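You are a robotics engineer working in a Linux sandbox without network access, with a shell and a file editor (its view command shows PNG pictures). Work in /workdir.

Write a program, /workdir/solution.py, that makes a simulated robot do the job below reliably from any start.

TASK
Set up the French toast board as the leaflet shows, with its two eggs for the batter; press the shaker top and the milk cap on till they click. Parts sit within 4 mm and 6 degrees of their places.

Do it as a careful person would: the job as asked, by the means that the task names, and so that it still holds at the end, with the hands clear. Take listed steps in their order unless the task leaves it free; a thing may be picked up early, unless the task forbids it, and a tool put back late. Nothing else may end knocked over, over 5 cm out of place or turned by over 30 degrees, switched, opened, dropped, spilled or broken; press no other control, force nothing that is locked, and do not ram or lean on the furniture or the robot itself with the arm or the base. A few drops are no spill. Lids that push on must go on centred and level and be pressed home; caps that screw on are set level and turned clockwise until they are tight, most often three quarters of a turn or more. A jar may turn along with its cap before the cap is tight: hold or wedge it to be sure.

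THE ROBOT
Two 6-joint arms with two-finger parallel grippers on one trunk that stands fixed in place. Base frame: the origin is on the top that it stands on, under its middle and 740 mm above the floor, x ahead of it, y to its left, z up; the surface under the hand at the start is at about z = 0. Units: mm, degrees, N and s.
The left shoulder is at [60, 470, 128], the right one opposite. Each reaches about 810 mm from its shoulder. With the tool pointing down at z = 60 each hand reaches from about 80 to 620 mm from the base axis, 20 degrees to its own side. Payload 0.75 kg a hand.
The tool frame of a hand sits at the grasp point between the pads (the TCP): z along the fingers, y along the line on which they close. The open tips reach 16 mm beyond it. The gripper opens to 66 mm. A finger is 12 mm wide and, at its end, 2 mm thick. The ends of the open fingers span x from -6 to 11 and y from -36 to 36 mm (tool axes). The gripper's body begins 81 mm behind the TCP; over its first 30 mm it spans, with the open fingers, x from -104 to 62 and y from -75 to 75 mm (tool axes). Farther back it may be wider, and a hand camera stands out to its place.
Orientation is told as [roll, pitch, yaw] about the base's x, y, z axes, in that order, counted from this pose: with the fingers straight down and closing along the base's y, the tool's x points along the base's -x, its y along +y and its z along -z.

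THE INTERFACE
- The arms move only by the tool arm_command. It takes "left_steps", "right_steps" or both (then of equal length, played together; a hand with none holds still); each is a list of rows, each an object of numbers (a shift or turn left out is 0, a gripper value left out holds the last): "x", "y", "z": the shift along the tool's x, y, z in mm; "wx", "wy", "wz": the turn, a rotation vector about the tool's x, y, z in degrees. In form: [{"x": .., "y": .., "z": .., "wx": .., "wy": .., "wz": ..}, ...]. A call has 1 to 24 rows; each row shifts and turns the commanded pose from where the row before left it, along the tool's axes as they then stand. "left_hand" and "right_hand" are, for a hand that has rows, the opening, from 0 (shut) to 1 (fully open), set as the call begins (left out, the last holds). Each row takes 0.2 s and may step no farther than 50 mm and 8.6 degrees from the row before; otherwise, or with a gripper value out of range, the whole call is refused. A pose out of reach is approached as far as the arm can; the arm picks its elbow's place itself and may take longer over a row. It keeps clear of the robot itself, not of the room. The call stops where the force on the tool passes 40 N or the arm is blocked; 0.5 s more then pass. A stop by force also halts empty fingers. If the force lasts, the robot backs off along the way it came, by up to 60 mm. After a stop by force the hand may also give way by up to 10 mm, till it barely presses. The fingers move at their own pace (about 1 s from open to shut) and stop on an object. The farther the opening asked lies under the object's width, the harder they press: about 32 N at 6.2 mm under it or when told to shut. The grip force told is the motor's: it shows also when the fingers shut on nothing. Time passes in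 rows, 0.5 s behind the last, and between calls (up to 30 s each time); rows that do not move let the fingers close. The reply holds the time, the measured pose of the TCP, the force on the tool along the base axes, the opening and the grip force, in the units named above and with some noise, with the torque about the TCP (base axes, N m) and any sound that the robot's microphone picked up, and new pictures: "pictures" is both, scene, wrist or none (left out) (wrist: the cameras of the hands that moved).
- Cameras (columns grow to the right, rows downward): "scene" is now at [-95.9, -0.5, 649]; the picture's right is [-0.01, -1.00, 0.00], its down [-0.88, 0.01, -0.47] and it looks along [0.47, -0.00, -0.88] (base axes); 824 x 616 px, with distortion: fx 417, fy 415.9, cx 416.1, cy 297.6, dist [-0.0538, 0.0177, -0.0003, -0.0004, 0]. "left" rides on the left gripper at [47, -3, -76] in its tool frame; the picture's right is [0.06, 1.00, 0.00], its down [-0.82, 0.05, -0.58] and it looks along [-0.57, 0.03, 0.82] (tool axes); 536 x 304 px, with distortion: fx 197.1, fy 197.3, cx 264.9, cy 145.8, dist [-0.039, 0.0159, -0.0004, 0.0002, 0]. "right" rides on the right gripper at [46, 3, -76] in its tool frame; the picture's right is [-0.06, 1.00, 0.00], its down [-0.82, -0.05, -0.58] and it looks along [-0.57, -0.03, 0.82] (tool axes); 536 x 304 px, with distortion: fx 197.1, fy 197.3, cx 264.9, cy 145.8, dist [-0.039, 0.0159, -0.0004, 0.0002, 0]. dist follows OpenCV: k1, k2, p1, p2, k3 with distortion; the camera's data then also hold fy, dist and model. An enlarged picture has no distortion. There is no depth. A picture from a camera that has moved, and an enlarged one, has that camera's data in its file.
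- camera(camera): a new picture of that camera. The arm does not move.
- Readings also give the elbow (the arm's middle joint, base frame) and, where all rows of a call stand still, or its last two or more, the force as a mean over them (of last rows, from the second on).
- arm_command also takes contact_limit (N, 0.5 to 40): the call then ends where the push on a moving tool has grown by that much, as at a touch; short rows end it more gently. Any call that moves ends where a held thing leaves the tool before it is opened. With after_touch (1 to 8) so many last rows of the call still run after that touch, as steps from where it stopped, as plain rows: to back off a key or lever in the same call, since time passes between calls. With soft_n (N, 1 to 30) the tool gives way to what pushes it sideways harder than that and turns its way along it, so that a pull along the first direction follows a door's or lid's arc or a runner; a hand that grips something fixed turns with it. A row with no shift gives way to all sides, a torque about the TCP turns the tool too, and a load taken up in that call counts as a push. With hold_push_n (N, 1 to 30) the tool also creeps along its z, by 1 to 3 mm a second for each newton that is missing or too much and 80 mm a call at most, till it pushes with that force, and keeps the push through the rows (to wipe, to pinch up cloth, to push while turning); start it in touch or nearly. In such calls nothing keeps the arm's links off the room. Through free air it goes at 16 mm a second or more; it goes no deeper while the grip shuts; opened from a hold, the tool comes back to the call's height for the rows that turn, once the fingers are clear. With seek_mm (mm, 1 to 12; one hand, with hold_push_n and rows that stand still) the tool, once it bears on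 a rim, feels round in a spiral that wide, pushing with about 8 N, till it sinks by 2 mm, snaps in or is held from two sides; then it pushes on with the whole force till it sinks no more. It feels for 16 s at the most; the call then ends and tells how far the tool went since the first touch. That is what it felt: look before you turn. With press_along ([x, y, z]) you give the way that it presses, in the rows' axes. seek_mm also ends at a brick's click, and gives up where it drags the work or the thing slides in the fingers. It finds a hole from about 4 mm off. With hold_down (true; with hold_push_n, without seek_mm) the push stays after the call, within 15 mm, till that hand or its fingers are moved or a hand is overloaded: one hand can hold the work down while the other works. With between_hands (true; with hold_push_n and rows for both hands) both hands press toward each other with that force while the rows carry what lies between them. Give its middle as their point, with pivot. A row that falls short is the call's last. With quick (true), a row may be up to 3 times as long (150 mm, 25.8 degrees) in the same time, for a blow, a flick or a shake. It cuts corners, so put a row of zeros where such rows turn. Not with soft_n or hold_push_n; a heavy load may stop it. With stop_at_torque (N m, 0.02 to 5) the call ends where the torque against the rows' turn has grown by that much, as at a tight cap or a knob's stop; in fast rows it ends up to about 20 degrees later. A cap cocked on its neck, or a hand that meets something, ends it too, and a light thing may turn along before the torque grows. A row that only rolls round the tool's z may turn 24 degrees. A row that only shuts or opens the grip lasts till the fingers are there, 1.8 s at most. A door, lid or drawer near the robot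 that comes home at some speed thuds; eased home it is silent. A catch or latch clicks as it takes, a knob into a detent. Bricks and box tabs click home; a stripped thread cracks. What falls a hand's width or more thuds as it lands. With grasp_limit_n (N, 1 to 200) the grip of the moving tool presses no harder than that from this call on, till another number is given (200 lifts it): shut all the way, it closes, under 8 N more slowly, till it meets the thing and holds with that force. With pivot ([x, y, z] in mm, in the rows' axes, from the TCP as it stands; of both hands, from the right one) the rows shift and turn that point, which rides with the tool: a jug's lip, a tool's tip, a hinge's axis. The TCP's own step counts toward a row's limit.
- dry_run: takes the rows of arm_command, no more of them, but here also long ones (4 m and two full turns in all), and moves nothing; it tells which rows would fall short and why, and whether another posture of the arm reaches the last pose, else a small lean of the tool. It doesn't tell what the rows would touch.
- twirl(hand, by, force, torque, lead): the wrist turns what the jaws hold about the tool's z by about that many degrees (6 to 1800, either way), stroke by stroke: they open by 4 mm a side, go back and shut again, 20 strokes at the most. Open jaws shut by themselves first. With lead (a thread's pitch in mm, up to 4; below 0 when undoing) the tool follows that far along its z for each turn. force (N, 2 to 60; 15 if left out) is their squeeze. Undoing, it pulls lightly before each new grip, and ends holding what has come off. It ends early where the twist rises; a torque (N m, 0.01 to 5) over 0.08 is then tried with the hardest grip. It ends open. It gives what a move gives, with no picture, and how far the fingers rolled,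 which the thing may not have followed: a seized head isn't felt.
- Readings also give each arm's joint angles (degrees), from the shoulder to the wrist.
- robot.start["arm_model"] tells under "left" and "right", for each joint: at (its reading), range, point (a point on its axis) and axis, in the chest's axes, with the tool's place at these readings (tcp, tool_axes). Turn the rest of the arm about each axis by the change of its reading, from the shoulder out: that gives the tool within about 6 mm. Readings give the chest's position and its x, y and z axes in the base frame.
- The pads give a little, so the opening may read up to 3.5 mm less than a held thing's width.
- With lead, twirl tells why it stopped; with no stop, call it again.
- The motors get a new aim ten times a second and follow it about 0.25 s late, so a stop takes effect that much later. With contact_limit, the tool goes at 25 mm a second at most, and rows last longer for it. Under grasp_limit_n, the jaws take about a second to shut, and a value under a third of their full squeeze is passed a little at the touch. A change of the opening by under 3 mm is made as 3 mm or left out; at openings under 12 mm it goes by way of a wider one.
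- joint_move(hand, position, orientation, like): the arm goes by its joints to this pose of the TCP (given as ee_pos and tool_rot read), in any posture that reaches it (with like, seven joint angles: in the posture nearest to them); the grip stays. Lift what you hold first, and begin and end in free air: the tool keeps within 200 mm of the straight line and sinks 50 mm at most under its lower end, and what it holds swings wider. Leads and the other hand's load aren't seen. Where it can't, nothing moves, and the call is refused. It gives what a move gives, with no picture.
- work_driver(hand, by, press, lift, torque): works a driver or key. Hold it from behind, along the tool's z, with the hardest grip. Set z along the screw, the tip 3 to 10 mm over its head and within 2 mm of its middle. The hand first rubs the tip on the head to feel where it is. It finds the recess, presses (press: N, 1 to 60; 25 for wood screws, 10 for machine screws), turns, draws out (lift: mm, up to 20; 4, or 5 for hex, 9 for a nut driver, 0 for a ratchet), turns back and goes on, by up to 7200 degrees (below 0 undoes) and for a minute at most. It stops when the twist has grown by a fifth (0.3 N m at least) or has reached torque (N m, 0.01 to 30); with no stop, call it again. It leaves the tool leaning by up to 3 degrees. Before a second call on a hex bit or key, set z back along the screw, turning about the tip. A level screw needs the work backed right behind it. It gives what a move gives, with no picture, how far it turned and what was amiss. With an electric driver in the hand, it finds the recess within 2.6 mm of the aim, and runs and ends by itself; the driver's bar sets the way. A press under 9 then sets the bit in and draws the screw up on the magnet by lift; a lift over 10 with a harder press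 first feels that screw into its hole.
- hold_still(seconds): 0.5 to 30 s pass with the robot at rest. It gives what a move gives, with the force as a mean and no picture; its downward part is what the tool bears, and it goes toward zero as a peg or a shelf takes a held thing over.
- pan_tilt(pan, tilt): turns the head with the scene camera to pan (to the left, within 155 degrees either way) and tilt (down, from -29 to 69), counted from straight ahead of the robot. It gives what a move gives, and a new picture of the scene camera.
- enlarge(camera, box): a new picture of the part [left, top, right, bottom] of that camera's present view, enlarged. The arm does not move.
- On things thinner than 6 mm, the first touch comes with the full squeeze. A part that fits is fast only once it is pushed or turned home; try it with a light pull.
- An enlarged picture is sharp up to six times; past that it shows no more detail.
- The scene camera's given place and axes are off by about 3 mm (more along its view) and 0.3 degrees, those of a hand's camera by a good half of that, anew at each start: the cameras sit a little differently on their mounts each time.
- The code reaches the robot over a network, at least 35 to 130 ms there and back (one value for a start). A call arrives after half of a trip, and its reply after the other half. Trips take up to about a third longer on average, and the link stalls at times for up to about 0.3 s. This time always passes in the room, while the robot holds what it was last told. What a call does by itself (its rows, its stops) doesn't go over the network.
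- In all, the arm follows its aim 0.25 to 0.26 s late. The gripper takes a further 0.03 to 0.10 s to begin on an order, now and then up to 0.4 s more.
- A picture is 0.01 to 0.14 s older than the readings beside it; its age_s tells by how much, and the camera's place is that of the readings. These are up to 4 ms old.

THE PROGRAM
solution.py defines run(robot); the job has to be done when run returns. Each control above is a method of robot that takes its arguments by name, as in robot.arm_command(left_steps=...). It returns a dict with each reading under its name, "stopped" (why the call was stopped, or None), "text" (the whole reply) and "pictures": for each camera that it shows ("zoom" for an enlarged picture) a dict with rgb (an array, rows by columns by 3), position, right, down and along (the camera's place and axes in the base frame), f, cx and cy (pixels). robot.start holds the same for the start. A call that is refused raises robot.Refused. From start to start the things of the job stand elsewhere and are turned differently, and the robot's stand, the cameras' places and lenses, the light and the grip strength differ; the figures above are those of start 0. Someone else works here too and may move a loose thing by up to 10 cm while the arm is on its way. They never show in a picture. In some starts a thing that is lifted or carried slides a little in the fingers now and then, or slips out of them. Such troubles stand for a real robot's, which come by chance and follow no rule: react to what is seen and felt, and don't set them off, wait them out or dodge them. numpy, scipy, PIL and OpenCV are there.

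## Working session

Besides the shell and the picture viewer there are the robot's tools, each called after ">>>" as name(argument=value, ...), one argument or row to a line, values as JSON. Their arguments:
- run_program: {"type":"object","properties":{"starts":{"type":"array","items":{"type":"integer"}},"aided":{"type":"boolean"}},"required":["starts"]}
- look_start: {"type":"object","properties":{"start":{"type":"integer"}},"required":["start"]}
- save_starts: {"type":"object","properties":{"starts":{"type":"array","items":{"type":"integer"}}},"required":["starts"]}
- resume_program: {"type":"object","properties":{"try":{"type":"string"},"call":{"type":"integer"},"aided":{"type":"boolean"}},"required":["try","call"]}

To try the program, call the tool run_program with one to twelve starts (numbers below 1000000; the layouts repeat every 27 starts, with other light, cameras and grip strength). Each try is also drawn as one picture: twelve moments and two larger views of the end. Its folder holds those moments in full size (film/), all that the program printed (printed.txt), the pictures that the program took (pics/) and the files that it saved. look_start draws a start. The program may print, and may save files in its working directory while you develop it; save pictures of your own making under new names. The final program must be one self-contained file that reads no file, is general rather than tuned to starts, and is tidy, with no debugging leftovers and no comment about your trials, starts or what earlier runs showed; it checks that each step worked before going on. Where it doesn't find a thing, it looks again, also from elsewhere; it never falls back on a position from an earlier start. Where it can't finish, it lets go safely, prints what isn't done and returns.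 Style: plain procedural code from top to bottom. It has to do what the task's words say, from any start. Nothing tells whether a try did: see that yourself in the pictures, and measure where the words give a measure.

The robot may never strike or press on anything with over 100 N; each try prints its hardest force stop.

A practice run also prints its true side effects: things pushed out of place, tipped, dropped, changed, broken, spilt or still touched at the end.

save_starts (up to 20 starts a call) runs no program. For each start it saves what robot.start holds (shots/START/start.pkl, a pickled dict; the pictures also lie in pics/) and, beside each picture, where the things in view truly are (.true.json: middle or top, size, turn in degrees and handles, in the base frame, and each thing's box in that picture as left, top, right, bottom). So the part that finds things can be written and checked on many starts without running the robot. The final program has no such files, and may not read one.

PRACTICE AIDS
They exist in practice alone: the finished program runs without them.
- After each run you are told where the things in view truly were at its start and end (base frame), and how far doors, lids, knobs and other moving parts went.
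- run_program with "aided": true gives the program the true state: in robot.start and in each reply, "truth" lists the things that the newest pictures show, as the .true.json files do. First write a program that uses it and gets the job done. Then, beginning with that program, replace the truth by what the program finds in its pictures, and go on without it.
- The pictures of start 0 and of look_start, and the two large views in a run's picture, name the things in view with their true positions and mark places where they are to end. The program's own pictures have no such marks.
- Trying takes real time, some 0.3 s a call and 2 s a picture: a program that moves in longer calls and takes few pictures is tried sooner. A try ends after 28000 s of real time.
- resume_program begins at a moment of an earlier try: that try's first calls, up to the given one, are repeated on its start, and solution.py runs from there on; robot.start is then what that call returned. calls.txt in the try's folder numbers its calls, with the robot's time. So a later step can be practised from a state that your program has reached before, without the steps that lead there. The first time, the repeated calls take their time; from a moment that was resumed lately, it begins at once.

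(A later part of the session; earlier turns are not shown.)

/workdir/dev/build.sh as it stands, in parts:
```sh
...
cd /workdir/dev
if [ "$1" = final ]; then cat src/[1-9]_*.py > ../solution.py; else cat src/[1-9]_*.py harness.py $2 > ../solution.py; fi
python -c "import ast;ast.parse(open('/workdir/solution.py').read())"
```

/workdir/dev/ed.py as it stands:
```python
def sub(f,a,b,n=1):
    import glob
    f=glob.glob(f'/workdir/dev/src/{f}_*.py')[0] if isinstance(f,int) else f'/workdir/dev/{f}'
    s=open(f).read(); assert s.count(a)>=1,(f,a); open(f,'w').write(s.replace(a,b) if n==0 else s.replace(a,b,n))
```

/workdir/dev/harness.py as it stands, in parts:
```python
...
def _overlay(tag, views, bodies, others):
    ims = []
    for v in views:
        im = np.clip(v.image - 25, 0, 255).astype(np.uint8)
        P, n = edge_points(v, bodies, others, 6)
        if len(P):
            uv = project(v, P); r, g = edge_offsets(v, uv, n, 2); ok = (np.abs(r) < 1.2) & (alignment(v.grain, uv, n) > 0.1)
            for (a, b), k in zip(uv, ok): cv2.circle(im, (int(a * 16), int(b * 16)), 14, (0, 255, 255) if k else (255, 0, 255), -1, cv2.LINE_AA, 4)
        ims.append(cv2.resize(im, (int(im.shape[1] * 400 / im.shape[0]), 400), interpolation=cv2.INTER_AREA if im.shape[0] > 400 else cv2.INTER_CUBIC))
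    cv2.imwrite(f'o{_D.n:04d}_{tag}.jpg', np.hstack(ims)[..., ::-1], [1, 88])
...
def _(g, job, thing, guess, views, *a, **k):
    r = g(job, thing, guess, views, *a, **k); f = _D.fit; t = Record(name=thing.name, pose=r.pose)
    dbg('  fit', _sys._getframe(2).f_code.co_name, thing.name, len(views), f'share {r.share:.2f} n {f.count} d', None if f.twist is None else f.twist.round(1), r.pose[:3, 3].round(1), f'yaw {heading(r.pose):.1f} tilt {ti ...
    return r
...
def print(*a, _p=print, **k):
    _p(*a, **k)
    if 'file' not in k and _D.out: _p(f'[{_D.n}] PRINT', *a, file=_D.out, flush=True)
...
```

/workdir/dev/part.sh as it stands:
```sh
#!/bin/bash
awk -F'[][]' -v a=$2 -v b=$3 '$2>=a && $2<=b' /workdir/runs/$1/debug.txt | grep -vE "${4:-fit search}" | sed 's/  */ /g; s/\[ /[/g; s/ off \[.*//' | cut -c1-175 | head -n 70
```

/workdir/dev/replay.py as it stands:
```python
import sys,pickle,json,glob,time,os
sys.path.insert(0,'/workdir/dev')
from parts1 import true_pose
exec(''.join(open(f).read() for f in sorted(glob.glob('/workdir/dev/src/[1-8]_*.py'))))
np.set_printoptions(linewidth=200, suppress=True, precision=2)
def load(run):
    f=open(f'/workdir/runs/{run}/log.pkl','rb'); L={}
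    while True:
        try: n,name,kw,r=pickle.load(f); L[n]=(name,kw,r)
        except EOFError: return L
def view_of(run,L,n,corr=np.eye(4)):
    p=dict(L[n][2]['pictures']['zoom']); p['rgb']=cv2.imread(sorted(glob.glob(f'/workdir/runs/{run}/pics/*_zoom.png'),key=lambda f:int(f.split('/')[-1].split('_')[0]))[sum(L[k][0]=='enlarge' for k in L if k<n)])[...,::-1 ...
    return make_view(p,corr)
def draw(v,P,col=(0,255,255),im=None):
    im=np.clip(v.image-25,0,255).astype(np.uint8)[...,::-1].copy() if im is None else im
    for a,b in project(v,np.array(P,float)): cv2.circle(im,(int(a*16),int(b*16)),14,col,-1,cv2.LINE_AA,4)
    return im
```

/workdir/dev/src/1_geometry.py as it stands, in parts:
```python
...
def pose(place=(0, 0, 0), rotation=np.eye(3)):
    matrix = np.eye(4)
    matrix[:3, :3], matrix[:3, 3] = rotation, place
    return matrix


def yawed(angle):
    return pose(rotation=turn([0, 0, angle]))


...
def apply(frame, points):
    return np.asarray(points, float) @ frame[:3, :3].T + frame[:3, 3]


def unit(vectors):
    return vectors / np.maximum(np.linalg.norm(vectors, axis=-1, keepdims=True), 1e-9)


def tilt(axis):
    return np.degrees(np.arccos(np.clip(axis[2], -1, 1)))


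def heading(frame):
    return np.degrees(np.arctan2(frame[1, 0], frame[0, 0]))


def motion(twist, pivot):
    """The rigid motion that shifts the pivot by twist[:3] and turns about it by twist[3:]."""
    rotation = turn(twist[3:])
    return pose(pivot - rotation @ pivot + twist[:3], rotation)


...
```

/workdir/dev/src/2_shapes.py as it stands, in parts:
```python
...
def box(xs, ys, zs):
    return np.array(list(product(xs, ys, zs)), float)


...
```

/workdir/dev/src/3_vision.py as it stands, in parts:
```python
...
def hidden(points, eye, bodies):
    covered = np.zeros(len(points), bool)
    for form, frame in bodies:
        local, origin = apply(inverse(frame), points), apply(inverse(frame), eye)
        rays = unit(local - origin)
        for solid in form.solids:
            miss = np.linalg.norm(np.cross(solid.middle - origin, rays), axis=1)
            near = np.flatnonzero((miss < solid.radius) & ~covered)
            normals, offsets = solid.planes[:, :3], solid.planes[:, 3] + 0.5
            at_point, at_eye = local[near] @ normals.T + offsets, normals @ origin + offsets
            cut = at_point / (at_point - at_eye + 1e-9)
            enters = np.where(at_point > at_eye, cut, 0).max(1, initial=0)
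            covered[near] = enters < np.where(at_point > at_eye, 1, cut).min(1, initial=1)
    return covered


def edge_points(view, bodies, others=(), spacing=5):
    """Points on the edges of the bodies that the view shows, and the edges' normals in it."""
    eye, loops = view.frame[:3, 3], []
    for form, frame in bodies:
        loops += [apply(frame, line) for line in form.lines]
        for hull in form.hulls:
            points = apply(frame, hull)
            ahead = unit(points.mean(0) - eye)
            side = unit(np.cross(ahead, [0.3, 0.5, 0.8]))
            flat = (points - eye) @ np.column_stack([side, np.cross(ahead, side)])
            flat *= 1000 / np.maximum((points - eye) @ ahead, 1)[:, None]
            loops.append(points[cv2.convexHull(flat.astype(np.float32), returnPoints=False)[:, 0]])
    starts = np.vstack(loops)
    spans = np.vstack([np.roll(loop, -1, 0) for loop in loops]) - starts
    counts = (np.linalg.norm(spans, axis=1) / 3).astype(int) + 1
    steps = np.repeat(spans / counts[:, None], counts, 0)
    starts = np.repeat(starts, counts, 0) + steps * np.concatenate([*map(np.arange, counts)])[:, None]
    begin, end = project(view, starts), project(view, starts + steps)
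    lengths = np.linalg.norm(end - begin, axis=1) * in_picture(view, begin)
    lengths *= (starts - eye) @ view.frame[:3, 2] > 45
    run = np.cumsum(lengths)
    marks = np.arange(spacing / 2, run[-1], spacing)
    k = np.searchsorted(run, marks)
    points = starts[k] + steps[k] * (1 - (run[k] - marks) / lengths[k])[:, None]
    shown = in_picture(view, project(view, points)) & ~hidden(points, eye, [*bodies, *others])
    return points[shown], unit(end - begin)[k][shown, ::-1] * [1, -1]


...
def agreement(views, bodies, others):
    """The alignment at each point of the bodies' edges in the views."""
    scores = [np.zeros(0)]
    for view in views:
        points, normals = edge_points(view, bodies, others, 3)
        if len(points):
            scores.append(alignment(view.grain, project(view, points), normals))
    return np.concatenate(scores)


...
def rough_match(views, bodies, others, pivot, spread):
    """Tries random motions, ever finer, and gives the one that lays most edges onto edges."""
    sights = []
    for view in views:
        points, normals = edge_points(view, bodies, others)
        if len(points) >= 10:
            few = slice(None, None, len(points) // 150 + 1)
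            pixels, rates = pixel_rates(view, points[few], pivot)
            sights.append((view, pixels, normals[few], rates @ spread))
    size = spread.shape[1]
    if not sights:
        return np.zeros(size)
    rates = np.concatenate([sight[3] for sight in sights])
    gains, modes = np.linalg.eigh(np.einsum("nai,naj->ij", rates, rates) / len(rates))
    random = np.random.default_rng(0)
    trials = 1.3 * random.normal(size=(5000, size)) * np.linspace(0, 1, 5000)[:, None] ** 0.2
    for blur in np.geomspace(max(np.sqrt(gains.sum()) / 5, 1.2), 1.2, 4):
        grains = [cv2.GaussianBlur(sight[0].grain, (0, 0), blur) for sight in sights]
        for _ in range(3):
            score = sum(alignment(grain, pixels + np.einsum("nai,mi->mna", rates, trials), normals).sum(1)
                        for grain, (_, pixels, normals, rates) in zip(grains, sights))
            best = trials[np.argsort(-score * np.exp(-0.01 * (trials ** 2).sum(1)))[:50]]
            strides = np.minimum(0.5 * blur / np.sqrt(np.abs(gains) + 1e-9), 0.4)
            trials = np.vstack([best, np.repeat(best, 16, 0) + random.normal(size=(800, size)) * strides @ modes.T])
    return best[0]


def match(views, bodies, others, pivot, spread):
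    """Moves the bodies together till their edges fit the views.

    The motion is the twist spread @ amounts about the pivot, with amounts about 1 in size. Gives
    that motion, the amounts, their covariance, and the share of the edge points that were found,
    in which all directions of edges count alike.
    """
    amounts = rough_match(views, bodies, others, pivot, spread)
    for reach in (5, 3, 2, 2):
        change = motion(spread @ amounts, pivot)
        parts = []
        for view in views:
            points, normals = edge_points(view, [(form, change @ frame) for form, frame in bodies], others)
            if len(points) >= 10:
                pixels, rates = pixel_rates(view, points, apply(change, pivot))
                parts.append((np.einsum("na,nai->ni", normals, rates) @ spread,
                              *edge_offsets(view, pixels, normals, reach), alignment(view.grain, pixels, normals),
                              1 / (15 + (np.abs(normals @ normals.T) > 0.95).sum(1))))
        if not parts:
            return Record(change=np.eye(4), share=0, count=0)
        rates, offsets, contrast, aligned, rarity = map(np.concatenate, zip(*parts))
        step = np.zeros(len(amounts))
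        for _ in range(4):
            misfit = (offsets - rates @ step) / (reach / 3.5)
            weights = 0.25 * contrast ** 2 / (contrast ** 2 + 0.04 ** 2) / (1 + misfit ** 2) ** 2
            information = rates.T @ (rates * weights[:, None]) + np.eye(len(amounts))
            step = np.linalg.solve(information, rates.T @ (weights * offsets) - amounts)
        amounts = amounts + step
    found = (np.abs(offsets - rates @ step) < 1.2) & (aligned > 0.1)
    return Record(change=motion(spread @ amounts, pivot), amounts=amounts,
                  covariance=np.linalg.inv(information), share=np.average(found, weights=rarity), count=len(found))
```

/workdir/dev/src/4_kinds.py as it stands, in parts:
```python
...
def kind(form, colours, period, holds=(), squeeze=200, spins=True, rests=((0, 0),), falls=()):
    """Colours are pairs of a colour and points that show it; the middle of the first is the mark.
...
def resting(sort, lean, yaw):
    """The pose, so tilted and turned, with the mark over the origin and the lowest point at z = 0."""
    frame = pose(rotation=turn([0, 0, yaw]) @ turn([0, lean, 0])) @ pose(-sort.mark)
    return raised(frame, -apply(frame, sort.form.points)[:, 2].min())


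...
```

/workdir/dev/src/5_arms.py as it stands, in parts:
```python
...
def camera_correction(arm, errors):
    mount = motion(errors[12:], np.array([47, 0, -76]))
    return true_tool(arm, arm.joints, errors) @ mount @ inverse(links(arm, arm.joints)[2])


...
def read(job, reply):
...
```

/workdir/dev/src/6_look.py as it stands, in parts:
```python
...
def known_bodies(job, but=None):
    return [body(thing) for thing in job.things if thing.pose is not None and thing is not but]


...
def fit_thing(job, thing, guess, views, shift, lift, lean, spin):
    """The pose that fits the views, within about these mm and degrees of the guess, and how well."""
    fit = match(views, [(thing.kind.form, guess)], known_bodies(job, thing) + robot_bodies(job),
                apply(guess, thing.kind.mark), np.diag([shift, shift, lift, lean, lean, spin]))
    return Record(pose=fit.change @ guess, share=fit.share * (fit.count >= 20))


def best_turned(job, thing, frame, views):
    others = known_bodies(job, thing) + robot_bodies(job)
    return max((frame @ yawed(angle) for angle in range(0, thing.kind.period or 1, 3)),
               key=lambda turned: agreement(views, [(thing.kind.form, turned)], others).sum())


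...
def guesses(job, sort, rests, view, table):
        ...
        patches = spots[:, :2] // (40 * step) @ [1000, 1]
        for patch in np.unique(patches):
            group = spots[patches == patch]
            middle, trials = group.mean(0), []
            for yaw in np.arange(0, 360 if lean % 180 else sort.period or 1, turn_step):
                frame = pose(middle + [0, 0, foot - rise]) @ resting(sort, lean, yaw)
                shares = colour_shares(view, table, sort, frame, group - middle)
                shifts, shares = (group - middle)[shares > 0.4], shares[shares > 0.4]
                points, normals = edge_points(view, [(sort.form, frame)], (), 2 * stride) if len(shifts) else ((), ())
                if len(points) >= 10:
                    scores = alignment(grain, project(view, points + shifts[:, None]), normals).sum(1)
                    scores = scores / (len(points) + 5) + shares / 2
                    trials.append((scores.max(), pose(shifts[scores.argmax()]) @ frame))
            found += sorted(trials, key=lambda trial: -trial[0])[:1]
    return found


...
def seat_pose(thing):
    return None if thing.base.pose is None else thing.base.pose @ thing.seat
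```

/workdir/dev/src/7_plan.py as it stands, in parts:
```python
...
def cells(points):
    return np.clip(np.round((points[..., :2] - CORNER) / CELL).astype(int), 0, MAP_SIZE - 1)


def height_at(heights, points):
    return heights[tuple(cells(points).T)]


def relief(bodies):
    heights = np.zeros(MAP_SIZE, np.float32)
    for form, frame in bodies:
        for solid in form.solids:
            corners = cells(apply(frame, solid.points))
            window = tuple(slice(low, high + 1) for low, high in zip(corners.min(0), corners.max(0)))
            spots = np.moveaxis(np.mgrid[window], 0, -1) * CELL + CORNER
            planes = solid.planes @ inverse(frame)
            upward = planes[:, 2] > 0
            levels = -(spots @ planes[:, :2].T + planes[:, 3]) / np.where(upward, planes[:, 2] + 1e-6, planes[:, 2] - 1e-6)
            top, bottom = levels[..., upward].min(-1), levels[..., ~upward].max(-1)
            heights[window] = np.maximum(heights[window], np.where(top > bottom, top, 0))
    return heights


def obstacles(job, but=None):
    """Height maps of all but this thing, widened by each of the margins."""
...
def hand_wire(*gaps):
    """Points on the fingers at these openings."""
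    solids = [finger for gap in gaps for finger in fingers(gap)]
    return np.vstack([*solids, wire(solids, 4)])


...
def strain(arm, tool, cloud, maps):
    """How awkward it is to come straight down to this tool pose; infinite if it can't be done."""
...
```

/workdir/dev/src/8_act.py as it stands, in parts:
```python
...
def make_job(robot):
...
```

View /workdir/dev/a.png

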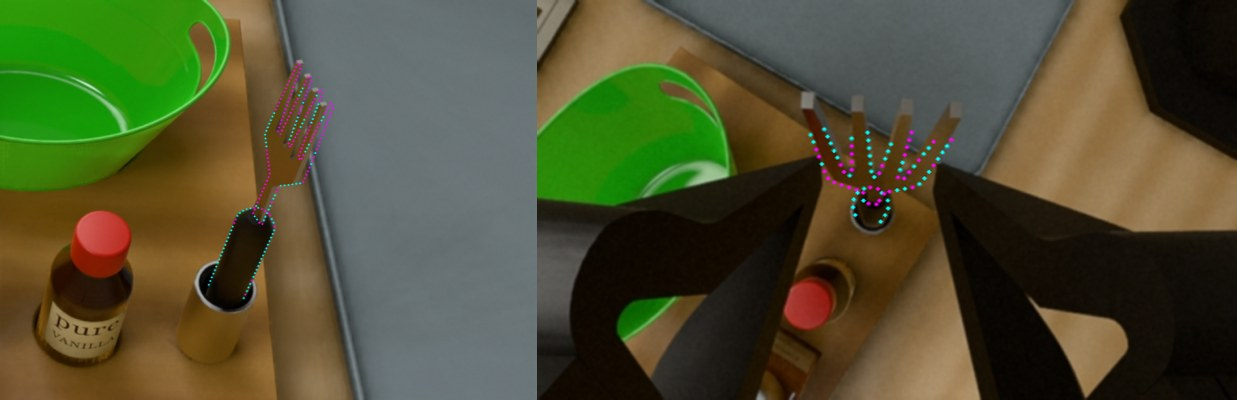

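```bash
cd /workdir/dev; cat > /tmp/e1.py <<'EOF'
from ed import sub
# 1: eye inside a solid
sub(3,'''            covered[near] = enters < np.where(at_point > at_eye, 1, cut).min(1, initial=1)
''','''            leaves = np.where(at_point > at_eye, 1, cut).min(1, initial=1)
            covered[near] = (enters < leaves) & (at_eye > 0).any()
''')
# outline flag
sub(3,'''    """Points on the edges of the bodies that the view shows, and the edges' normals in it."""
    eye, loops = view.frame[:3, 3], []
    for form, frame in bodies:
        loops += [apply(frame, line) for line in form.lines]
        for hull in form.hulls:
''','''    """Points on the bodies' edges that the view shows, their normals in it, and which lie on hulls."""
    eye = view.frame[:3, 3]
    loops = [apply(frame, line) for form, frame in bodies for line in form.lines]
    on_lines = sum(map(len, loops))
    for form, frame in bodies:
        for hull in form.hulls:
''')
sub(3,'''    return points[shown], unit(end - begin)[k][shown, ::-1] * [1, -1]''',
'''    return points[shown], unit(end - begin)[k][shown, ::-1] * [1, -1], k[shown] >= counts[:on_lines].sum()''')
sub(3,'points, normals = edge_points(view, bodies, others, 3)','points, normals, _ = edge_points(view, bodies, others, 3)')
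sub(3,'points, normals = edge_points(view, bodies, others)\n','points, normals, _ = edge_points(view, bodies, others)\n')
sub(3,'''            points, normals = edge_points(view, [(form, change @ frame) for form, frame in bodies], others)
''','''            points, normals, outer = edge_points(view, [(form, change @ frame) for form, frame in bodies], others)
''')
sub(3,'''                              1 / (15 + (np.abs(normals @ normals.T) > 0.95).sum(1))))
''','''                              rarity(normals, outer >= 0), rarity(normals, outer)))
''')
sub(3,'''            return Record(change=np.eye(4), share=0, count=0)
        rates, offsets, contrast, aligned, rarity = map''','''            return Record(change=np.eye(4), share=0, outline=0, count=0)
        rates, offsets, contrast, aligned, all_edges, outlines = map''')
sub(3,'''    return Record(change=motion(spread @ amounts, pivot), amounts=amounts,
                  covariance=np.linalg.inv(information), share=np.average(found, weights=rarity), count=len(found))''',
'''    return Record(change=motion(spread @ amounts, pivot), amounts=amounts, covariance=np.linalg.inv(information),
                  share=found @ all_edges / all_edges.sum(), outline=found @ outlines / max(outlines.sum(), 1),
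                  count=len(found))''')
sub(3,'''def match(views''','''def rarity(normals, chosen):
    """Weights for the chosen edge points by which all directions of edges count alike."""
    return chosen / (15 + (np.abs(normals @ normals[chosen].T) > 0.95).sum(1))


def match(views''')
sub(3,'''    that motion, the amounts, their covariance, and the share of the edge points that were found,
    in which all directions of edges count alike.
''','''    that motion, the amounts, their covariance, and the shares of all edge points and of those on the
    outlines that were found.
''')
sub(6,'''                points, normals = edge_points(view, [(sort.form, frame)], (), 2 * stride) if len(shifts) else ((), ())
                if len(points) >= 10:
''','''                if not len(shifts):
                    continue
                points, normals, _ = edge_points(view, [(sort.form, frame)], (), 2 * stride)
                if len(points) >= 10:
''')
sub(6,'''    """The pose that fits the views, within about these mm and degrees of the guess, and how well."""''',
'''    """The pose that fits the views, within about these mm and degrees of the guess, and how well.
    Trust is the milder measure, for a thing that is expected there: bare metal may not show."""''')
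sub(6,'''    return Record(pose=fit.change @ guess, share=fit.share * (fit.count >= 20))''',
'''    share, outline = (fit.share, fit.outline) if fit.count >= 20 else (0, 0)
    return Record(pose=fit.change @ guess, share=share, trust=max(share, outline - 0.1))''')
sub('harness.py','P, n = edge_points(v, bodies, others, 6)','P, n, _ = edge_points(v, bodies, others, 6)')
sub('harness.py',"f'share {r.share:.2f} n {f.count} d'","f'share {r.share:.2f}/{f.outline:.2f} n {f.count} d'")
# 2: points in the relief
sub(7,'''    for form, frame in bodies:
        for solid in form.solids:
            corners''','''    for form, frame in bodies:
        for line in form.lines:
            points = apply(frame, line)
            np.maximum.at(heights, tuple(cells(points).T), points[:, 2])
        for solid in form.solids:
            corners''')
EOF
python /tmp/e1.py
cat > /tmp/t1.py <<'EOF'
exec(open('/workdir/dev/replay.py').read())
def restore(run,n):
    st=pickle.load(open(f'/workdir/runs/{run}/state{n}.pkl','rb'))
    job=make_job(None); vars(job).update(st['job'])
    for a,b in zip(job.arms+job.things,st['items']): vars(a).update(b)
    return job
EOF
cp /tmp/t1.py restore.py; ls ../runs/019_start9/state* ../runs/019_start20/state* ../runs/019_start3/state* | xargs -n1 basename | tr '\n' ' '; grep -n "fork" ../runs/019_start3/debug.txt | grep -v "PLAN.*None" | grep -v search | sed 's/  */ /g' | cut -c1-190 | head -24
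```

```text
state103.pkl state147.pkl state171.pkl state247.pkl state293.pkl state344.pkl state389.pkl state432.pkl state461.pkl state515.pkl state528.pkl state542.pkl state56.pkl state563.pkl state606.pkl state619.pkl state647.pkl state695.pkl state698.pkl state701.pkl state704.pkl state707.pkl state710.pkl state713.pkl state104.pkl state154.pkl state198.pkl state241.pkl state292.pkl state341.pkl state376.pkl state432.pkl state474.pkl state508.pkl state554.pkl state60.pkl state701.pkl state727.pkl state821.pkl state115.pkl state159.pkl state203.pkl state255.pkl state321.pkl state369.pkl state400.pkl state449.pkl state493.pkl state526.pkl state569.pkl state61.pkl state639.pkl state656.pkl state676.pkl state693.pkl state696.pkl state699.pkl 513:[554] PLAN fork left gap 25.6 tilt 52 q [ 48. 17. 129. -34. 79. 162.] -> [ 76. 45. 54. -12. 45. -159.] 7.0s total 728s pics 159
516:[558] fit spot fork 1 share 0.84 n 40 d [ 1. -0.3 -1. -0. 0. -0.4] [278.5 456. 17.5] yaw -0.0 tilt 90.0 | e-t [-3.4 -2. -0.5] yaw 180.0 tilt 90 z 9.0
520:[562] fit spot fork 1 share 0.82 n 43 d [ 0. -0.1 -0. -0. -0. -0.2] [278.7 455.9 17.5] yaw -0.2 tilt 90.0 | e-t [-3.5 -2.1 -0.5] yaw 180.0 tilt 90 z 9.0
523:[565] fit spot fork 1 share 0.81 n 62 d [-0.3 0.3 0.6 -0.2 0. -0.1] [278.5 456.2 17.9] yaw 0.8 tilt 89.8 | e-t [-3.9 -1.8 0.2] yaw 180.0 tilt 90 z 9.0
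529:[578] fit check_hold fork 2 share 0.70 n 174 d [ 0.3 -1.1 1.4 -1.6 -0.2 0.7] [ 246.1 -185.4 150.9] yaw 104.2 tilt 1.1 | e-t [-3.8 -2.7 1.9] yaw -76.0 tilt 1 z 149.0
530:[578] fit check_hold fork 2 share 0.72 n 172 d [ 0.4 -1.1 1.7 -1.7 -0.4 0.7] [ 246.4 -185.4 151.2] yaw 104.3 tilt 1.2 | e-t [-3.9 -2.6 2.2] yaw -76.0 tilt 1 z 149.0
531:[578] fit check_hold fork 2 share 0.69 n 172 d [ 0. -0. 0. -0. -0. 0.] [ 246.4 -185.4 151.2] yaw 104.3 tilt 1.2 | e-t [-3.9 -2.6 2.2] yaw -76.0 tilt 1 z 149.0
534:[582] fit check_hold fork 2 share 0.58 n 216 d [ 0.7 2. -0.3 2.8 -0.7 -1.4] [ 247.4 -177.4 85.9] yaw 102.2 tilt 2.9 | e-t [-3.1 -1.5 1.8] yaw -76.0 tilt 2 z 84.0
535:[582] fit check_hold fork 2 share 0.48 n 198 d [ 1.2 2.5 1.7 2.2 -1.9 -6.9] [ 249. -177.4 87.9] yaw 96.7 tilt 3.0 | e-t [-3.5 -0.4 3.8] yaw -76.0 tilt 2 z 84.0
536:[582] fit check_hold fork 2 share 0.45 n 199 d [ 0. -0. 0.1 -0. -0. -0.1] [ 249.1 -177.5 88. ] yaw 96.6 tilt 3.0 | e-t [-3.5 -0.4 3.9] yaw -76.0 tilt 2 z 84.0
551:[597] fit check_hold fork 2 share 0.56 n 218 d [-0.4 -0.1 -0.5 -0.1 0.4 -0.2] [ 245.5 -181. 82. ] yaw 103.7 tilt 0.4 | e-t [-3.9 -1.4 1. ] yaw -75.0 tilt 1 z 80.0
552:[597] fit check_hold fork 2 share 0.56 n 223 d [-0.6 -0.6 -1.5 -0. 1.1 -0.5] [ 244.8 -181.4 81. ] yaw 103.4 tilt 1.1 | e-t [-3.6 -1.9 -0. ] yaw -75.0 tilt 1 z 80.0
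553:[597] fit check_hold fork 2 share 0.53 n 226 d [-0. -0.2 -0.1 -0.1 0. -0.1] [ 244.7 -181.6 80.9] yaw 103.3 tilt 1.1 | e-t [-3.6 -2.1 -0.1] yaw -75.0 tilt 1 z 80.0
640:[685] fit survey fork 2 share 0.24 n 407 d [-1.7 0.3 -0.1 0.3 0.1 2.1] [ 244.4 -182.1 34.9] yaw 106.0 tilt 0.5 | e-t [-132.3 -169.7 4.9] yaw -89.0 tilt 0 z 30.0
641:[686] fit survey fork 2 share 0.00 n 0 d None [346.1 -17.9 30.3] yaw -83.3 tilt 0.0 | e-t [-30.9 -4.9 0.3] yaw -89.0 tilt 0 z 30.0Traceback (most recent call last):
  File "/tmp/e1.py", line 1, in <module>
    from ed import sub
ModuleNotFoundError: No module named 'ed'
```

```bash
cd /workdir/dev; export PYTHONPATH=/workdir/dev; python /tmp/e1.py; ./part.sh 019_start3 578 630 "fit search|PLAN"
```

```text
[578] fit check_hold fork 2 share 0.70 n 174 d [0.3 -1.1 1.4 -1.6 -0.2 0.7] [246.1 -185.4 150.9] yaw 104.2 tilt 1.1 | e-t [-3.8 -2.7 1.9] yaw -76.0 tilt 1 z 149.0
[578] fit check_hold fork 2 share 0.72 n 172 d [0.4 -1.1 1.7 -1.7 -0.4 0.7] [246.4 -185.4 151.2] yaw 104.3 tilt 1.2 | e-t [-3.9 -2.6 2.2] yaw -76.0 tilt 1 z 149.0
[578] fit check_hold fork 2 share 0.69 n 172 d [0. -0. 0. -0. -0. 0.] [246.4 -185.4 151.2] yaw 104.3 tilt 1.2 | e-t [-3.9 -2.6 2.2] yaw -76.0 tilt 1 z 149.0
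[579] go 10 part-goal [-0.4 0.9 54.6 0.1 -0.3 -0.3] F [1.1 -6.3 -0.3] gap 13.2
[581] cal left share 0.80 n 231 d [-0.4 -0.3 -1. 0.1 -0. -0. ]
[582] fit check_hold fork 2 share 0.58 n 216 d [0.7 2. -0.3 2.8 -0.7 -1.4] [247.4 -177.4 85.9] yaw 102.2 tilt 2.9 | e-t [-3.1 -1.5 1.8] yaw -76.0 tilt 2 z 84.0
[582] fit check_hold fork 2 share 0.48 n 198 d [1.2 2.5 1.7 2.2 -1.9 -6.9] [249. -177.4 87.9] yaw 96.7 tilt 3.0 | e-t [-3.5 -0.4 3.8] yaw -76.0 tilt 2 z 84.0
[582] fit check_hold fork 2 share 0.45 n 199 d [0. -0. 0.1 -0. -0. -0.1] [249.1 -177.5 88. ] yaw 96.6 tilt 3.0 | e-t [-3.5 -0.4 3.9] yaw -76.0 tilt 2 z 84.0
[583] go 2 part-goal [0.1 -0.3 53.2 0.3 0.1 0.1] F [2.5 -8.3 0.5] gap 13.2
[584] go 2 part-goal [-0.3 -0.2 50.7 -0.1 0.2 0.3] F [1.7 -6.7 -0.3] gap 13.2
[585] go 2 part-goal [-0. -0.3 47.4 -0.1 -0.1 -0.1] F [2.5 -7.3 0.3] gap 13.2
[586] go 2 part-goal [0.3 0.4 46. -0.1 -0.1 0.1] F [0.6 -3.5 0.6] gap 13.2
[587] go 2 part-goal [-0. -0.3 46.3 -0.3 0. -0.1] F [0.6 -3.2 1.4] gap 13.2
[588] go 2 part-goal [0.8 -0.4 47. -0.3 -0.1 0.1] F [-0.4 -0.5 0.3] gap 13.2
[589] go 2 part-goal [0.8 -0.1 46.6 -0.3 -0.2 0.1] F [0.3 1.9 0.3] gap 13.2
[590] go 1 part-goal [-0. -0.6 53.6 -0.3 -0.1 0.2] F [-1.7 5.1 -2. ] gap 13.2
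[590] LOWER 46.5
[591] go 2 part-goal [-1.7 0.3 55.5 0. 0.1 -0.4] F [-1.3 3.7 -1.3] gap 13.2
[592] go 2 part-goal [-0.7 0.7 56. 0. 0.1 0.2] F [-0.2 4.3 -2. ] gap 13.2
[593] go 2 part-goal [1. -1.2 56.5 -0.4 -0.3 0.1] F [0. -2.1 0.9] gap 13.2
[594] go 2 part-goal [0.6 2. 52. 0.4 -0.1 0. ] F [-1.8 5.8 -1.3] gap 13.2
[596] cal left share 0.82 n 208 d [0.1 0.2 -0.1 -0. -0. 0. ]
[597] fit check_hold fork 2 share 0.56 n 218 d [-0.4 -0.1 -0.5 -0.1 0.4 -0.2] [245.5 -181. 82. ] yaw 103.7 tilt 0.4 | e-t [-3.9 -1.4 1. ] yaw -75.0 tilt 1 z 80.0
[597] fit check_hold fork 2 share 0.56 n 223 d [-0.6 -0.6 -1.5 -0. 1.1 -0.5] [244.8 -181.4 81. ] yaw 103.4 tilt 1.1 | e-t [-3.6 -1.9 -0. ] yaw -75.0 tilt 1 z 80.0
[597] fit check_hold fork 2 share 0.53 n 226 d [-0. -0.2 -0.1 -0.1 0. -0.1] [244.7 -181.6 80.9] yaw 103.3 tilt 1.1 | e-t [-3.6 -2.1 -0.1] yaw -75.0 tilt 1 z 80.0
[598] go 2 part-goal [3.2 -2.2 54.1 -0.9 -0.3 0.5] F [1.3 -1.2 0.8] gap 13.2
[599] go 2 part-goal [1.7 -1.4 53.3 -0.4 -0. 0. ] F [1.1 -2.6 1.4] gap 13.2
[600] go 2 part-goal [-1.3 0. 50.2 0.1 0.2 0. ] F [1.4 -4.9 0.4] gap 13.2
[601] go 2 part-goal [-0.5 -0.6 47.1 -0.1 -0. -0.1] F [0.6 -3.2 0. ] gap 13.2
[602] go 2 part-goal [0.1 0.1 44.8 0.1 -0.2 -0.1] F [0.7 -3.5 0.1] gap 13.2
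[603] go 2 part-goal [-1. -0.5 42. -0.1 0.2 0. ] F [1.3 -4.7 0.5] gap 13.2
[604] go 2 part-goal [0.4 0.7 36.8 -0. 0.3 0.1] F [0.6 -3.1 0.3] gap 13.2
[605] go 2 part-goal [1. 0.6 35.8 -0.1 0.2 0.2] F [0.7 -1.7 1. ] gap 13.2
[606] go 2 part-goal [0.7 0.3 34.3 0. -0.2 -0. ] F [-0.5 -1.5 0.4] gap 13.2
[607] go 2 part-goal [0.4 0.3 33.1 0. -0.2 -0.1] F [-0.7 2.5 0.1] gap 13.2
[608] go 2 part-goal [0.2 0.5 29.9 0.1 -0.1 0.1] F [0.7 0.4 0.9] gap 13.2
[609] go 2 part-goal [0.6 0.6 28.6 0.1 0.1 0.1] F [-0.8 1.8 2.3] gap 13.2
[610] go 2 part-goal [0.4 0.3 26.7 -0. 0. 0.2] F [-0.7 1.3 3. ] gap 13.2
[611] go 2 part-goal [0.4 0.5 23.7 0. -0. -0.1] F [0.5 0.4 1. ] gap 13.2
[612] go 2 part-goal [0.6 0.4 21.7 -0.1 -0.1 -0.1] F [0.5 1. 1.2] gap 13.2
[613] go 2 part-goal [0.6 0.4 15.1 0.3 -0.1 -0.2] F [1. -0.5 1.9] gap 13.2
[614] go 2 part-goal [0.7 0.2 11.6 0.1 0. 0.1] F [0.7 4.2 1. ] gap 13.2
[615] go 2 part-goal [0.6 0.1 7.6 -0. -0.1 -0.1] F [-0.4 1.9 1.9] gap 13.2
[616] go 2 part-goal [-0.3 0.4 4.5 0.1 0.1 0.1] F [0.7 0.3 0.2] gap 13.2
[617] go 2 part-goal [0.2 0.4 3.4 0.2 0.1 0.1] F [-0.2 5. 1.7] gap 13.2
[618] go 2 part-goal [1. -0.7 3.3 -0.2 -0.4 -0.2] F [0. 3.1 9.6] gap 13.2
[619] go 2 part-goal [1. -0.7 3.4 -0.2 -0.4 -0.2] F [0.4 5.6 5.5] gap 13.2
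[620] go 2 part-goal [1.1 -0.8 3.4 -0.3 -0.3 -0. ] F [-0.9 4.5 5.8] gap 13.2
[621] go 1 part-goal [0. -0.2 4.7 0.1 0.1 -0. ] F [-2. 5.9 -1.3] gap 13.2
[621] LOWER 3.3
[622] fingers (25.6,) gap 25.4 force 0.0
[623] go 8 miss [-2.3 -1.5 -5.4 0.3 0. 0.1] z 158.8 F [-0.7 4.9 -1.1]
[625] cal left share 0.83 n 265 d [0.2 -0.2 -0.2 -0.1 -0.1 0. ]
[626] STOPPED stopped (left hand): the force on the tool passed its limit at 40 N (the readings are from after the stop); the commanded pose is now the measured one
[626] PRINT Setback: the left arm was stopped: stopped (left hand): the force on the tool passed its limit at 40 N (the readings are from after the stop); the commanded pose i
[630] fit survey board 1 share 0.10 n 826 d [1.4 -3.7 0.1 -0.3 -0.7 0.6] [319.3 -15.5 0.1] yaw -90.6 tilt 0.7 | e-t [-102.1 -182.3 0.1] yaw -82.0 tilt 0 z 0.0
```

```bash
cd /workdir/dev; cat > /tmp/t2.py <<'EOF'
exec(open('/workdir/dev/restore.py').read())
job=restore('019_start20',695)
for t in job.things: print(t.name, None if t.pose is None else (t.pose[:3,3].round(), round(heading(t.pose)), round(tilt(t.pose[:3,2]))))
for a in job.arms: print(a.errors.round(1))
f=job.parts[-1]; seat=seat_pose(f); print(seat[:3,3])
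sort=f.kind
heights = obstacles(job, f)[-1]
res={}
t0=time.time()
for spot in box(range(140, 470, 40), range(-280, 281, 40), (0,)):
    for yaw in range(0,360,45):
        p=pose(spot) @ resting(sort, 90, yaw)
        if height_at(heights, apply(p, sort.form.points)).any(): continue
        maps=obstacles(job,f)
        ok=[]
        for a in job.arms:
            c=hand_wire(36.6,25,14.6)
            ok.append(sum(strain(a,p@g,c,maps)<np.inf for g in sort.holds[1][1]))
        res[(*spot[:2],yaw)]=ok
        print(spot[:2],yaw,ok,end=' | ')
print(time.time()-t0)
EOF
timeout 500 python /tmp/t2.py | cut -c1-5000; rm -f a.png; cp $(ls ../runs/019_start20/film/* | tail -1) /tmp/x.png; python -c "
import cv2; a=cv2.imread('/tmp/x.png'); print(a.shape); cv2.imwrite('/workdir/dev/a.png',a)"
```

```text
board (array([314., -93.,   0.]), 0, 0)
tray (array([ 414., -421.,   -0.]), 82, 0)
tray (array([392., 299.,   0.]), 91, 0)
tub (array([219., -47.,  16.]), -180, 1)
tub (array([408., -47.,  16.]), -1, 1)
vanilla (array([ 433., -161.,   17.]), 0, 0)
cap (array([ 293., -161.,  118.]), 30, 0)
shaker (array([ 368., -161.,   17.]), 0, 0)
milk (array([ 292., -161.,   17.]), -180, 0)
egg (array([ 149., -162.,   16.]), -60, 1)
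egg (array([ 214., -162.,   17.]), 15, 0)
fork (array([287., 390.,  11.]), 1, 90)
top (array([ 368., -161.,   84.]), 0, 1)
[-0.2 -0.3 -0.4  1.1 -1.3 -0.6 -2.3  0.9 -1.4  0.  -0.   0.   0.5 -0.4  0.   0.1 -0.2  0. ]
[ 0.4 -0.  -0.7 -0.3 -0.2  0.8  0.9 -3.   0.6  0.   0.1  0.   1.1  0.2 -2.5 -0.1 -0.   0. ]
[ 486.58 -161.3    30.3 ]
[ 140. -280.] 0 [0, 0] | [ 140. -280.] 135 [0, 0] | [ 140. -280.] 180 [0, 0] | [ 140. -280.] 315 [0, 0] | [ 140. -240.] 0 [0, 0] | [ 140. -240.] 180 [0, 0] | [140.  80.] 0 [0, 0] | [140.  80.] 45 [0, 0] | [140.  80.] 90 [0, 0] | [140.  80.] 135 [0, 0] | [140.  80.] 180 [0, 0] | [140. 120.] 0 [0, 0] | [140. 120.] 90 [0, 0] | [140. 120.] 135 [0, 0] | [140. 120.] 180 [0, 0] | [140. 160.] 0 [0, 0] | [140. 160.] 90 [0, 0] | [140. 160.] 135 [0, 0] | [140. 160.] 180 [0, 0] | [140. 160.] 315 [0, 0] | [140. 200.] 90 [0, 0] | [140. 200.] 135 [0, 0] | [140. 200.] 180 [0, 0] | [140. 200.] 225 [0, 0] | [140. 200.] 270 [0, 0] | [140. 200.] 315 [0, 0] | [140. 240.] 135 [0, 0] | [140. 240.] 180 [0, 0] | [140. 240.] 225 [0, 0] | [140. 240.] 270 [0, 0] | [140. 240.] 315 [0, 0] | [140. 280.] 180 [0, 0] | [140. 280.] 225 [0, 0] | [140. 280.] 270 [0, 0] | [ 180. -280.] 180 [0, 0] | [ 180. -240.] 0 [0, 0] | [ 180. -240.] 180 [0, 0] | [180.  80.] 0 [0, 0] | [180.  80.] 90 [0, 0] | [180.  80.] 135 [0, 0] | [180.  80.] 180 [0, 0] | [180. 120.] 0 [0, 0] | [180. 120.] 90 [0, 0] | [180. 120.] 135 [0, 0] | [180. 120.] 180 [0, 0] | [180. 160.] 0 [0, 0] | [180. 160.] 90 [0, 0] | [180. 160.] 135 [0, 0] | [180. 160.] 180 [0, 0] | [180. 160.] 225 [0, 0] | [180. 160.] 315 [0, 0] | [180. 200.] 90 [0, 0] | [180. 200.] 135 [0, 0] | [180. 200.] 225 [0, 0] | [180. 200.] 270 [0, 0] | [180. 200.] 315 [0, 0] | [180. 240.] 90 [0, 0] | [180. 240.] 135 [0, 0] | [180. 240.] 225 [0, 0] | [180.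 240.] 270 [0, 0] | [180. 280.] 225 [0, 0] | [180. 280.] 270 [0, 0] | [ 220. -280.] 180 [0, 0] | [ 220. -280.] 270 [0, 0] | [ 220. -240.] 0 [0, 0] | [ 220. -240.] 180 [0, 0] | [220.  80.] 0 [0, 0] | [220.  80.] 135 [0, 0] | [220.  80.] 180 [0, 0] | [220. 120.] 0 [0, 0] | [220. 120.] 135 [0, 0] | [220. 120.] 180 [0, 0] | [220. 160.] 0 [0, 0] | [220. 160.] 135 [0, 0] | [220. 160.] 180 [0, 0] | [220. 160.] 315 [0, 0] | [220. 200.] 135 [0, 0] | [220. 200.] 315 [0, 0] | [ 260. -280.] 225 [0, 0] | [ 260. -240.] 0 [0, 0] | [ 260. -240.] 180 [0, 0] | [260.  80.] 0 [0, 0] | [260.  80.] 135 [0, 0] | [260.  80.] 180 [0, 0] | [260. 120.] 0 [0, 0] | [260. 120.] 135 [0, 0] | [260. 120.] 180 [0, 0] | [260. 160.] 0 [0, 0] | [260. 160.] 180 [0, 0] | [ 300. -280.] 0 [0, 0] | [ 300. -280.] 180 [0, 0] | [ 300. -240.] 0 [0, 0] | [ 300. -240.] 180 [0, 0] | [300.  80.] 0 [0, 0] | [300.  80.] 45 [0, 0] | [300.  80.] 135 [0, 0] | [300.  80.] 180 [0, 0] | [300. 120.] 0 [0, 0] | [300. 120.] 180 [0, 0] | [300. 160.] 0 [0, 0] | [300. 160.] 180 [0, 0] | [ 340. -240.] 0 [0, 0] | [ 340. -240.] 180 [0, 0] | [340.  80.] 0 [0, 0] | [340.  80.] 45 [0, 0] | [340.  80.] 180 [0, 0] | [340. 120.] 0 [0, 0] | [340. 120.] 180 [0, 0] | [340. 160.] 0 [0, 0] | [340. 160.] 180 [0, 0] | [ 380. -280.] 0 [0, 0] | [ 380. -240.] 0 [0, 0] | [ 380. -240.] 180 [0, 0] | [380.  80.] 0 [0, 0] | [380.  80.] 45 [0, 0] | [380.  80.] 180 [0, 0] | [380. 120.] 0 [0, 0] | [380. 120.] 180 [0, 0] | [380. 160.] 0 [0, 0] | [380. 160.] 180 [0, 0] | [ 420. -240.] 180 [0, 0] | [420.  80.] 180 [0, 0] | [420. 120.] 180 [0, 0] | [420. 160.] 180 [0, 0] | [ 460. -240.] 180 [0, 0] | [460.  80.] 135 [0, 0] | [460.  80.] 180 [0, 0] | [460. 120.] 180 [0, 0] | [460. 160.] 180 [0, 0] | 14.406219720840454
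(400, 640, 3)
```

View /workdir/dev/a.png

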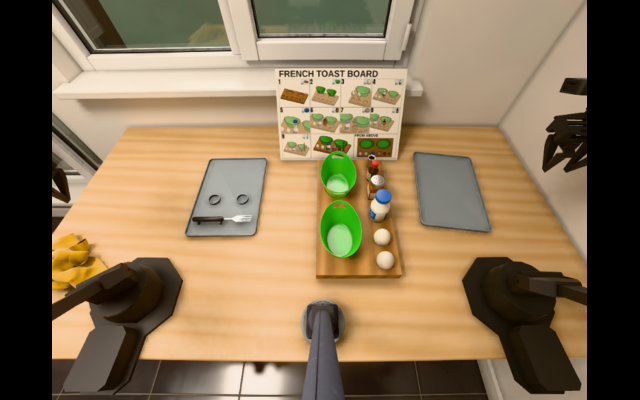

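```bash
cd /workdir/dev; grep "fork" ../runs/019_start20/debug.txt | grep -v "PLAN.*None" | grep -v SURVEY | sed 's/  */ /g' | cut -c1-190 | head -8; cat > /tmp/t2.py <<'EOF'
exec(open('/workdir/dev/restore.py').read())
job=restore('019_start20',695)
f=job.parts[-1]; seat=seat_pose(f)
sort=f.kind
maps=obstacles(job,f); heights = maps[-1]
c=hand_wire(36.6,25,14.6)
for a in job.arms:
  for h in (1,2):
    print(a.name,h,'origin',[k for k,g in enumerate(sort.holds[h][1]) if strain(a,f.pose@g,c,maps)<np.inf], 'seat', sum(strain(a,seat@g,c,maps)<np.inf for g in sort.holds[h][1]))
for spot in box(range(140, 470, 40), range(-280, 281, 40), (0,)):
    for yaw in range(0,360,45):
        p=pose(spot) @ resting(sort, 90, yaw)
        if height_at(heights, apply(p, sort.form.points)).any(): continue
        ok=[[k for k,g in enumerate(sort.holds[2][1]) if strain(a,p@g,c,maps)<np.inf] for a in job.arms]
        if ok[0] and ok[1]: print(spot[:2],yaw,ok)
print([ (k,round(tilt(-(f.pose@g)[:3,2]))) for k,g in enumerate(sort.holds[2][1]) if tilt(-(f.pose@g)[:3,2])<78 and abs((f.pose@g)[2,1])<0.1])
EOF
timeout 500 python /tmp/t2.py | cut -c1-200 | head -50
```

```text
[28] fit search fork 1 share 0.50 n 372 d [-0.7 1.1 0.1 0. 0. -1.6] [287.5 390.1 11.5] yaw 131.8 tilt 90.0 | e-t [ 8.2 2.1 -6.5] yaw -179.0 tilt 90 z 9.0
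[28] fit search fork 1 share 0.74 n 371 d [ 0.1 0. -0.2 0. 0. 0.3] [287.4 390.1 11.3] yaw 1.1 tilt 90.0 | e-t [ 8.5 2.1 -6.7] yaw -179.0 tilt 90 z 9.0
[29] fit search fork 1 share 0.72 n 376 d [ 1.4 1.1 0.2 0. 0. -1.6] [283.6 387.1 18.2] yaw 167.9 tilt 90.0 | e-t [ 4.2 -0.9 0.2] yaw -179.0 tilt 90 z 9.0
[29] fit search fork 1 share 0.72 n 376 d [ 0. -0.1 0. 0. 0. 0.3] [283.3 387. 18.2] yaw 1.0 tilt 90.0 | e-t [ 4.5 -1. 0.2] yaw -179.0 tilt 90 z 9.0
[695] PLAN fork right gap 36.6 tilt 15 q [ 76. 52. 48. -15. 77. 78.] -> [ 17. 28. 112. 105. 58. 40.] 0.5s total 916s pics 207
[695] PLAN fork right gap 36.6 tilt 15 q [ 80. 50. 53. -15. 76. 83.] -> [ 17. 28. 112. 105. 58. 40.] 0.6s total 917s pics 207
[695] PLAN fork right gap 36.6 tilt 15 q [ 72. 56. 41. -14. 79. 74.] -> [ 17. 28. 112. 105. 58. 40.] 0.6s total 920s pics 207
[695] PLAN fork right gap 36.6 tilt 15 q [71. 58. 38. 14. 90. 70.] -> [ 17. 27. 112. 105. 58. -139.] 1.4s total 921s pics 207
left 1 origin [] seat 0
left 2 origin [] seat 0
right 1 origin [] seat 37
right 2 origin [] seat 38
[140.  80.] 0 [[8, 9], [8, 9]]
[140. 160.] 315 [[1, 3, 4, 5, 6, 7, 8, 9], [1, 3, 4, 5, 6, 7]]
[140. 200.] 270 [[6, 8], [3, 5, 7]]
[140. 200.] 315 [[1, 3, 4, 5, 6, 7, 8, 9], [1, 3]]
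[140. 240.] 270 [[4, 6, 8, 9], [1, 3, 5]]
[140. 280.] 270 [[4, 6, 8, 9], [1]]
[180.  80.] 0 [[1, 3, 4, 5, 8, 9], [8, 9]]
[180. 160.] 315 [[1, 3, 4, 5, 6, 7, 8, 9], [1, 3, 4, 5, 6, 7]]
[180. 200.] 270 [[5, 6, 7, 8, 9], [1, 3, 5, 6, 7]]
[180. 240.] 270 [[3, 4, 5, 6, 7, 8, 9], [1, 3, 4, 5]]
[180. 280.] 270 [[3, 4, 5, 6, 7, 8, 9], [1]]
[220.  80.] 180 [[1, 3, 4, 5, 6, 7, 8, 9], [8, 9]]
[220. 160.] 315 [[4, 6, 8, 9], [1, 3, 4, 5]]
[260.  80.] 180 [[1, 3, 8, 9], [8, 9]]
[300.  80.] 180 [[8, 9], [8, 9]]
[340.  80.] 180 [[6, 7, 8, 9], [6, 7]]
[380.  80.] 180 [[1, 3, 4, 5, 6, 7, 8, 9], [1, 3, 4, 5, 6, 7]]
[420.  80.] 180 [[1, 3, 4, 5, 6, 7, 8, 9], [1, 3, 4, 5]]
[]
```

```bash
cd /workdir/dev; cat > /tmp/t3.py <<'EOF'
exec(open('/workdir/dev/restore.py').read())
run='019_start9'; job=restore(run,639); L=load(run)
f=job.parts[-1]; arm=job.arms[0]
print([(k,L[k][0],L[k][1].get('camera')) for k in range(624,630)])
read(job,L[625][2]); vh=view_of(run,L,626,camera_correction(arm,arm.errors))
read(job,L[627][2]); vs=view_of(run,L,628,job.level)
g=pose([266.8,-177.1,32.6])@yawed(115.6)
print(seat_pose(f)[:3,3],heading(seat_pose(f)))
for name,views in (('scene',[vs]),('hand',[vh]),('both',[vs,vh])):
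  for spin in (3,8,15):
    r=fit_thing(job,f,g,views,2.5,2.5,2.5,spin); print(name,spin,r.pose[:3,3],round(heading(r.pose),1),round(tilt(r.pose[:3,2]),1),round(r.share,2),round(r.trust,2))
    b=best_turned(job,f,r.pose,views); r=fit_thing(job,f,b,views,2.5,2.5,2.5,3); print('    turned',round(heading(b)),r.pose[:3,3],round(heading(r.pose),1),round(tilt(r.pose[:3,2]),1),round(r.share,2),round(r.trust,2), agreement([vs],[(f.kind.form,r.pose)],known_bodies(job,f)).mean().round(2))
EOF
python /tmp/t3.py
```

```text
[(624, 'arm_command', None), (625, 'hold_still', None), (626, 'enlarge', 'left'), (627, 'joint_move', None), (628, 'enlarge', 'scene'), (629, 'enlarge', 'scene')]
[ 267.04 -177.6    30.3 ] -94.43792806164188
scene 3 [ 267.21 -176.     31.5 ] 105.8 0.9 0.8 0.8
    turned 106 [ 268.34 -176.46   31.86] 104.9 1.8 0.7 0.7 0.76
scene 8 [ 266.84 -175.81   31.82] 105.3 0.8 0.75 0.75
    turned 105 [ 267.86 -176.2    32.15] 104.9 1.6 0.66 0.66 0.76
scene 15 [ 267.93 -176.22   32.12] 104.9 1.6 0.68 0.68
    turned 105 [ 268.17 -176.35   32.33] 104.8 1.9 0.65 0.65 0.76
hand 3 [ 265.46 -177.52   31.36] 115.0 0.6 0.83 0.83
    turned 115 [ 265.16 -177.8    30.74] 115.0 0.7 0.81 0.81 0.27
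hand 8 [ 265.47 -177.52   31.5 ] 114.6 0.6 0.83 0.83
    turned 115 [ 265.14 -177.67   30.81] 114.7 0.6 0.82 0.82 0.27
hand 15 [ 265.35 -177.43   31.4 ] 114.9 0.6 0.79 0.79
    turned 115 [ 265.19 -177.74   30.81] 114.7 0.6 0.82 0.82 0.27
both 3 [ 267.69 -174.42   31.86] 114.3 1.1 0.47 0.5
    turned -90 [ 266.47 -173.97   32.59] -90.9 0.8 0.39 0.42 0.54
both 8 [ 267.45 -174.34   31.8 ] 112.8 1.1 0.39 0.43
    turned 113 [ 267.09 -174.16   32.45] 112.4 1.0 0.49 0.53 0.46
both 15 [ 267.58 -174.36   31.43] 113.0 1.1 0.43 0.46
    turned 113 [ 267.26 -174.24   32.4 ] 112.4 1.0 0.48 0.49 0.47
```

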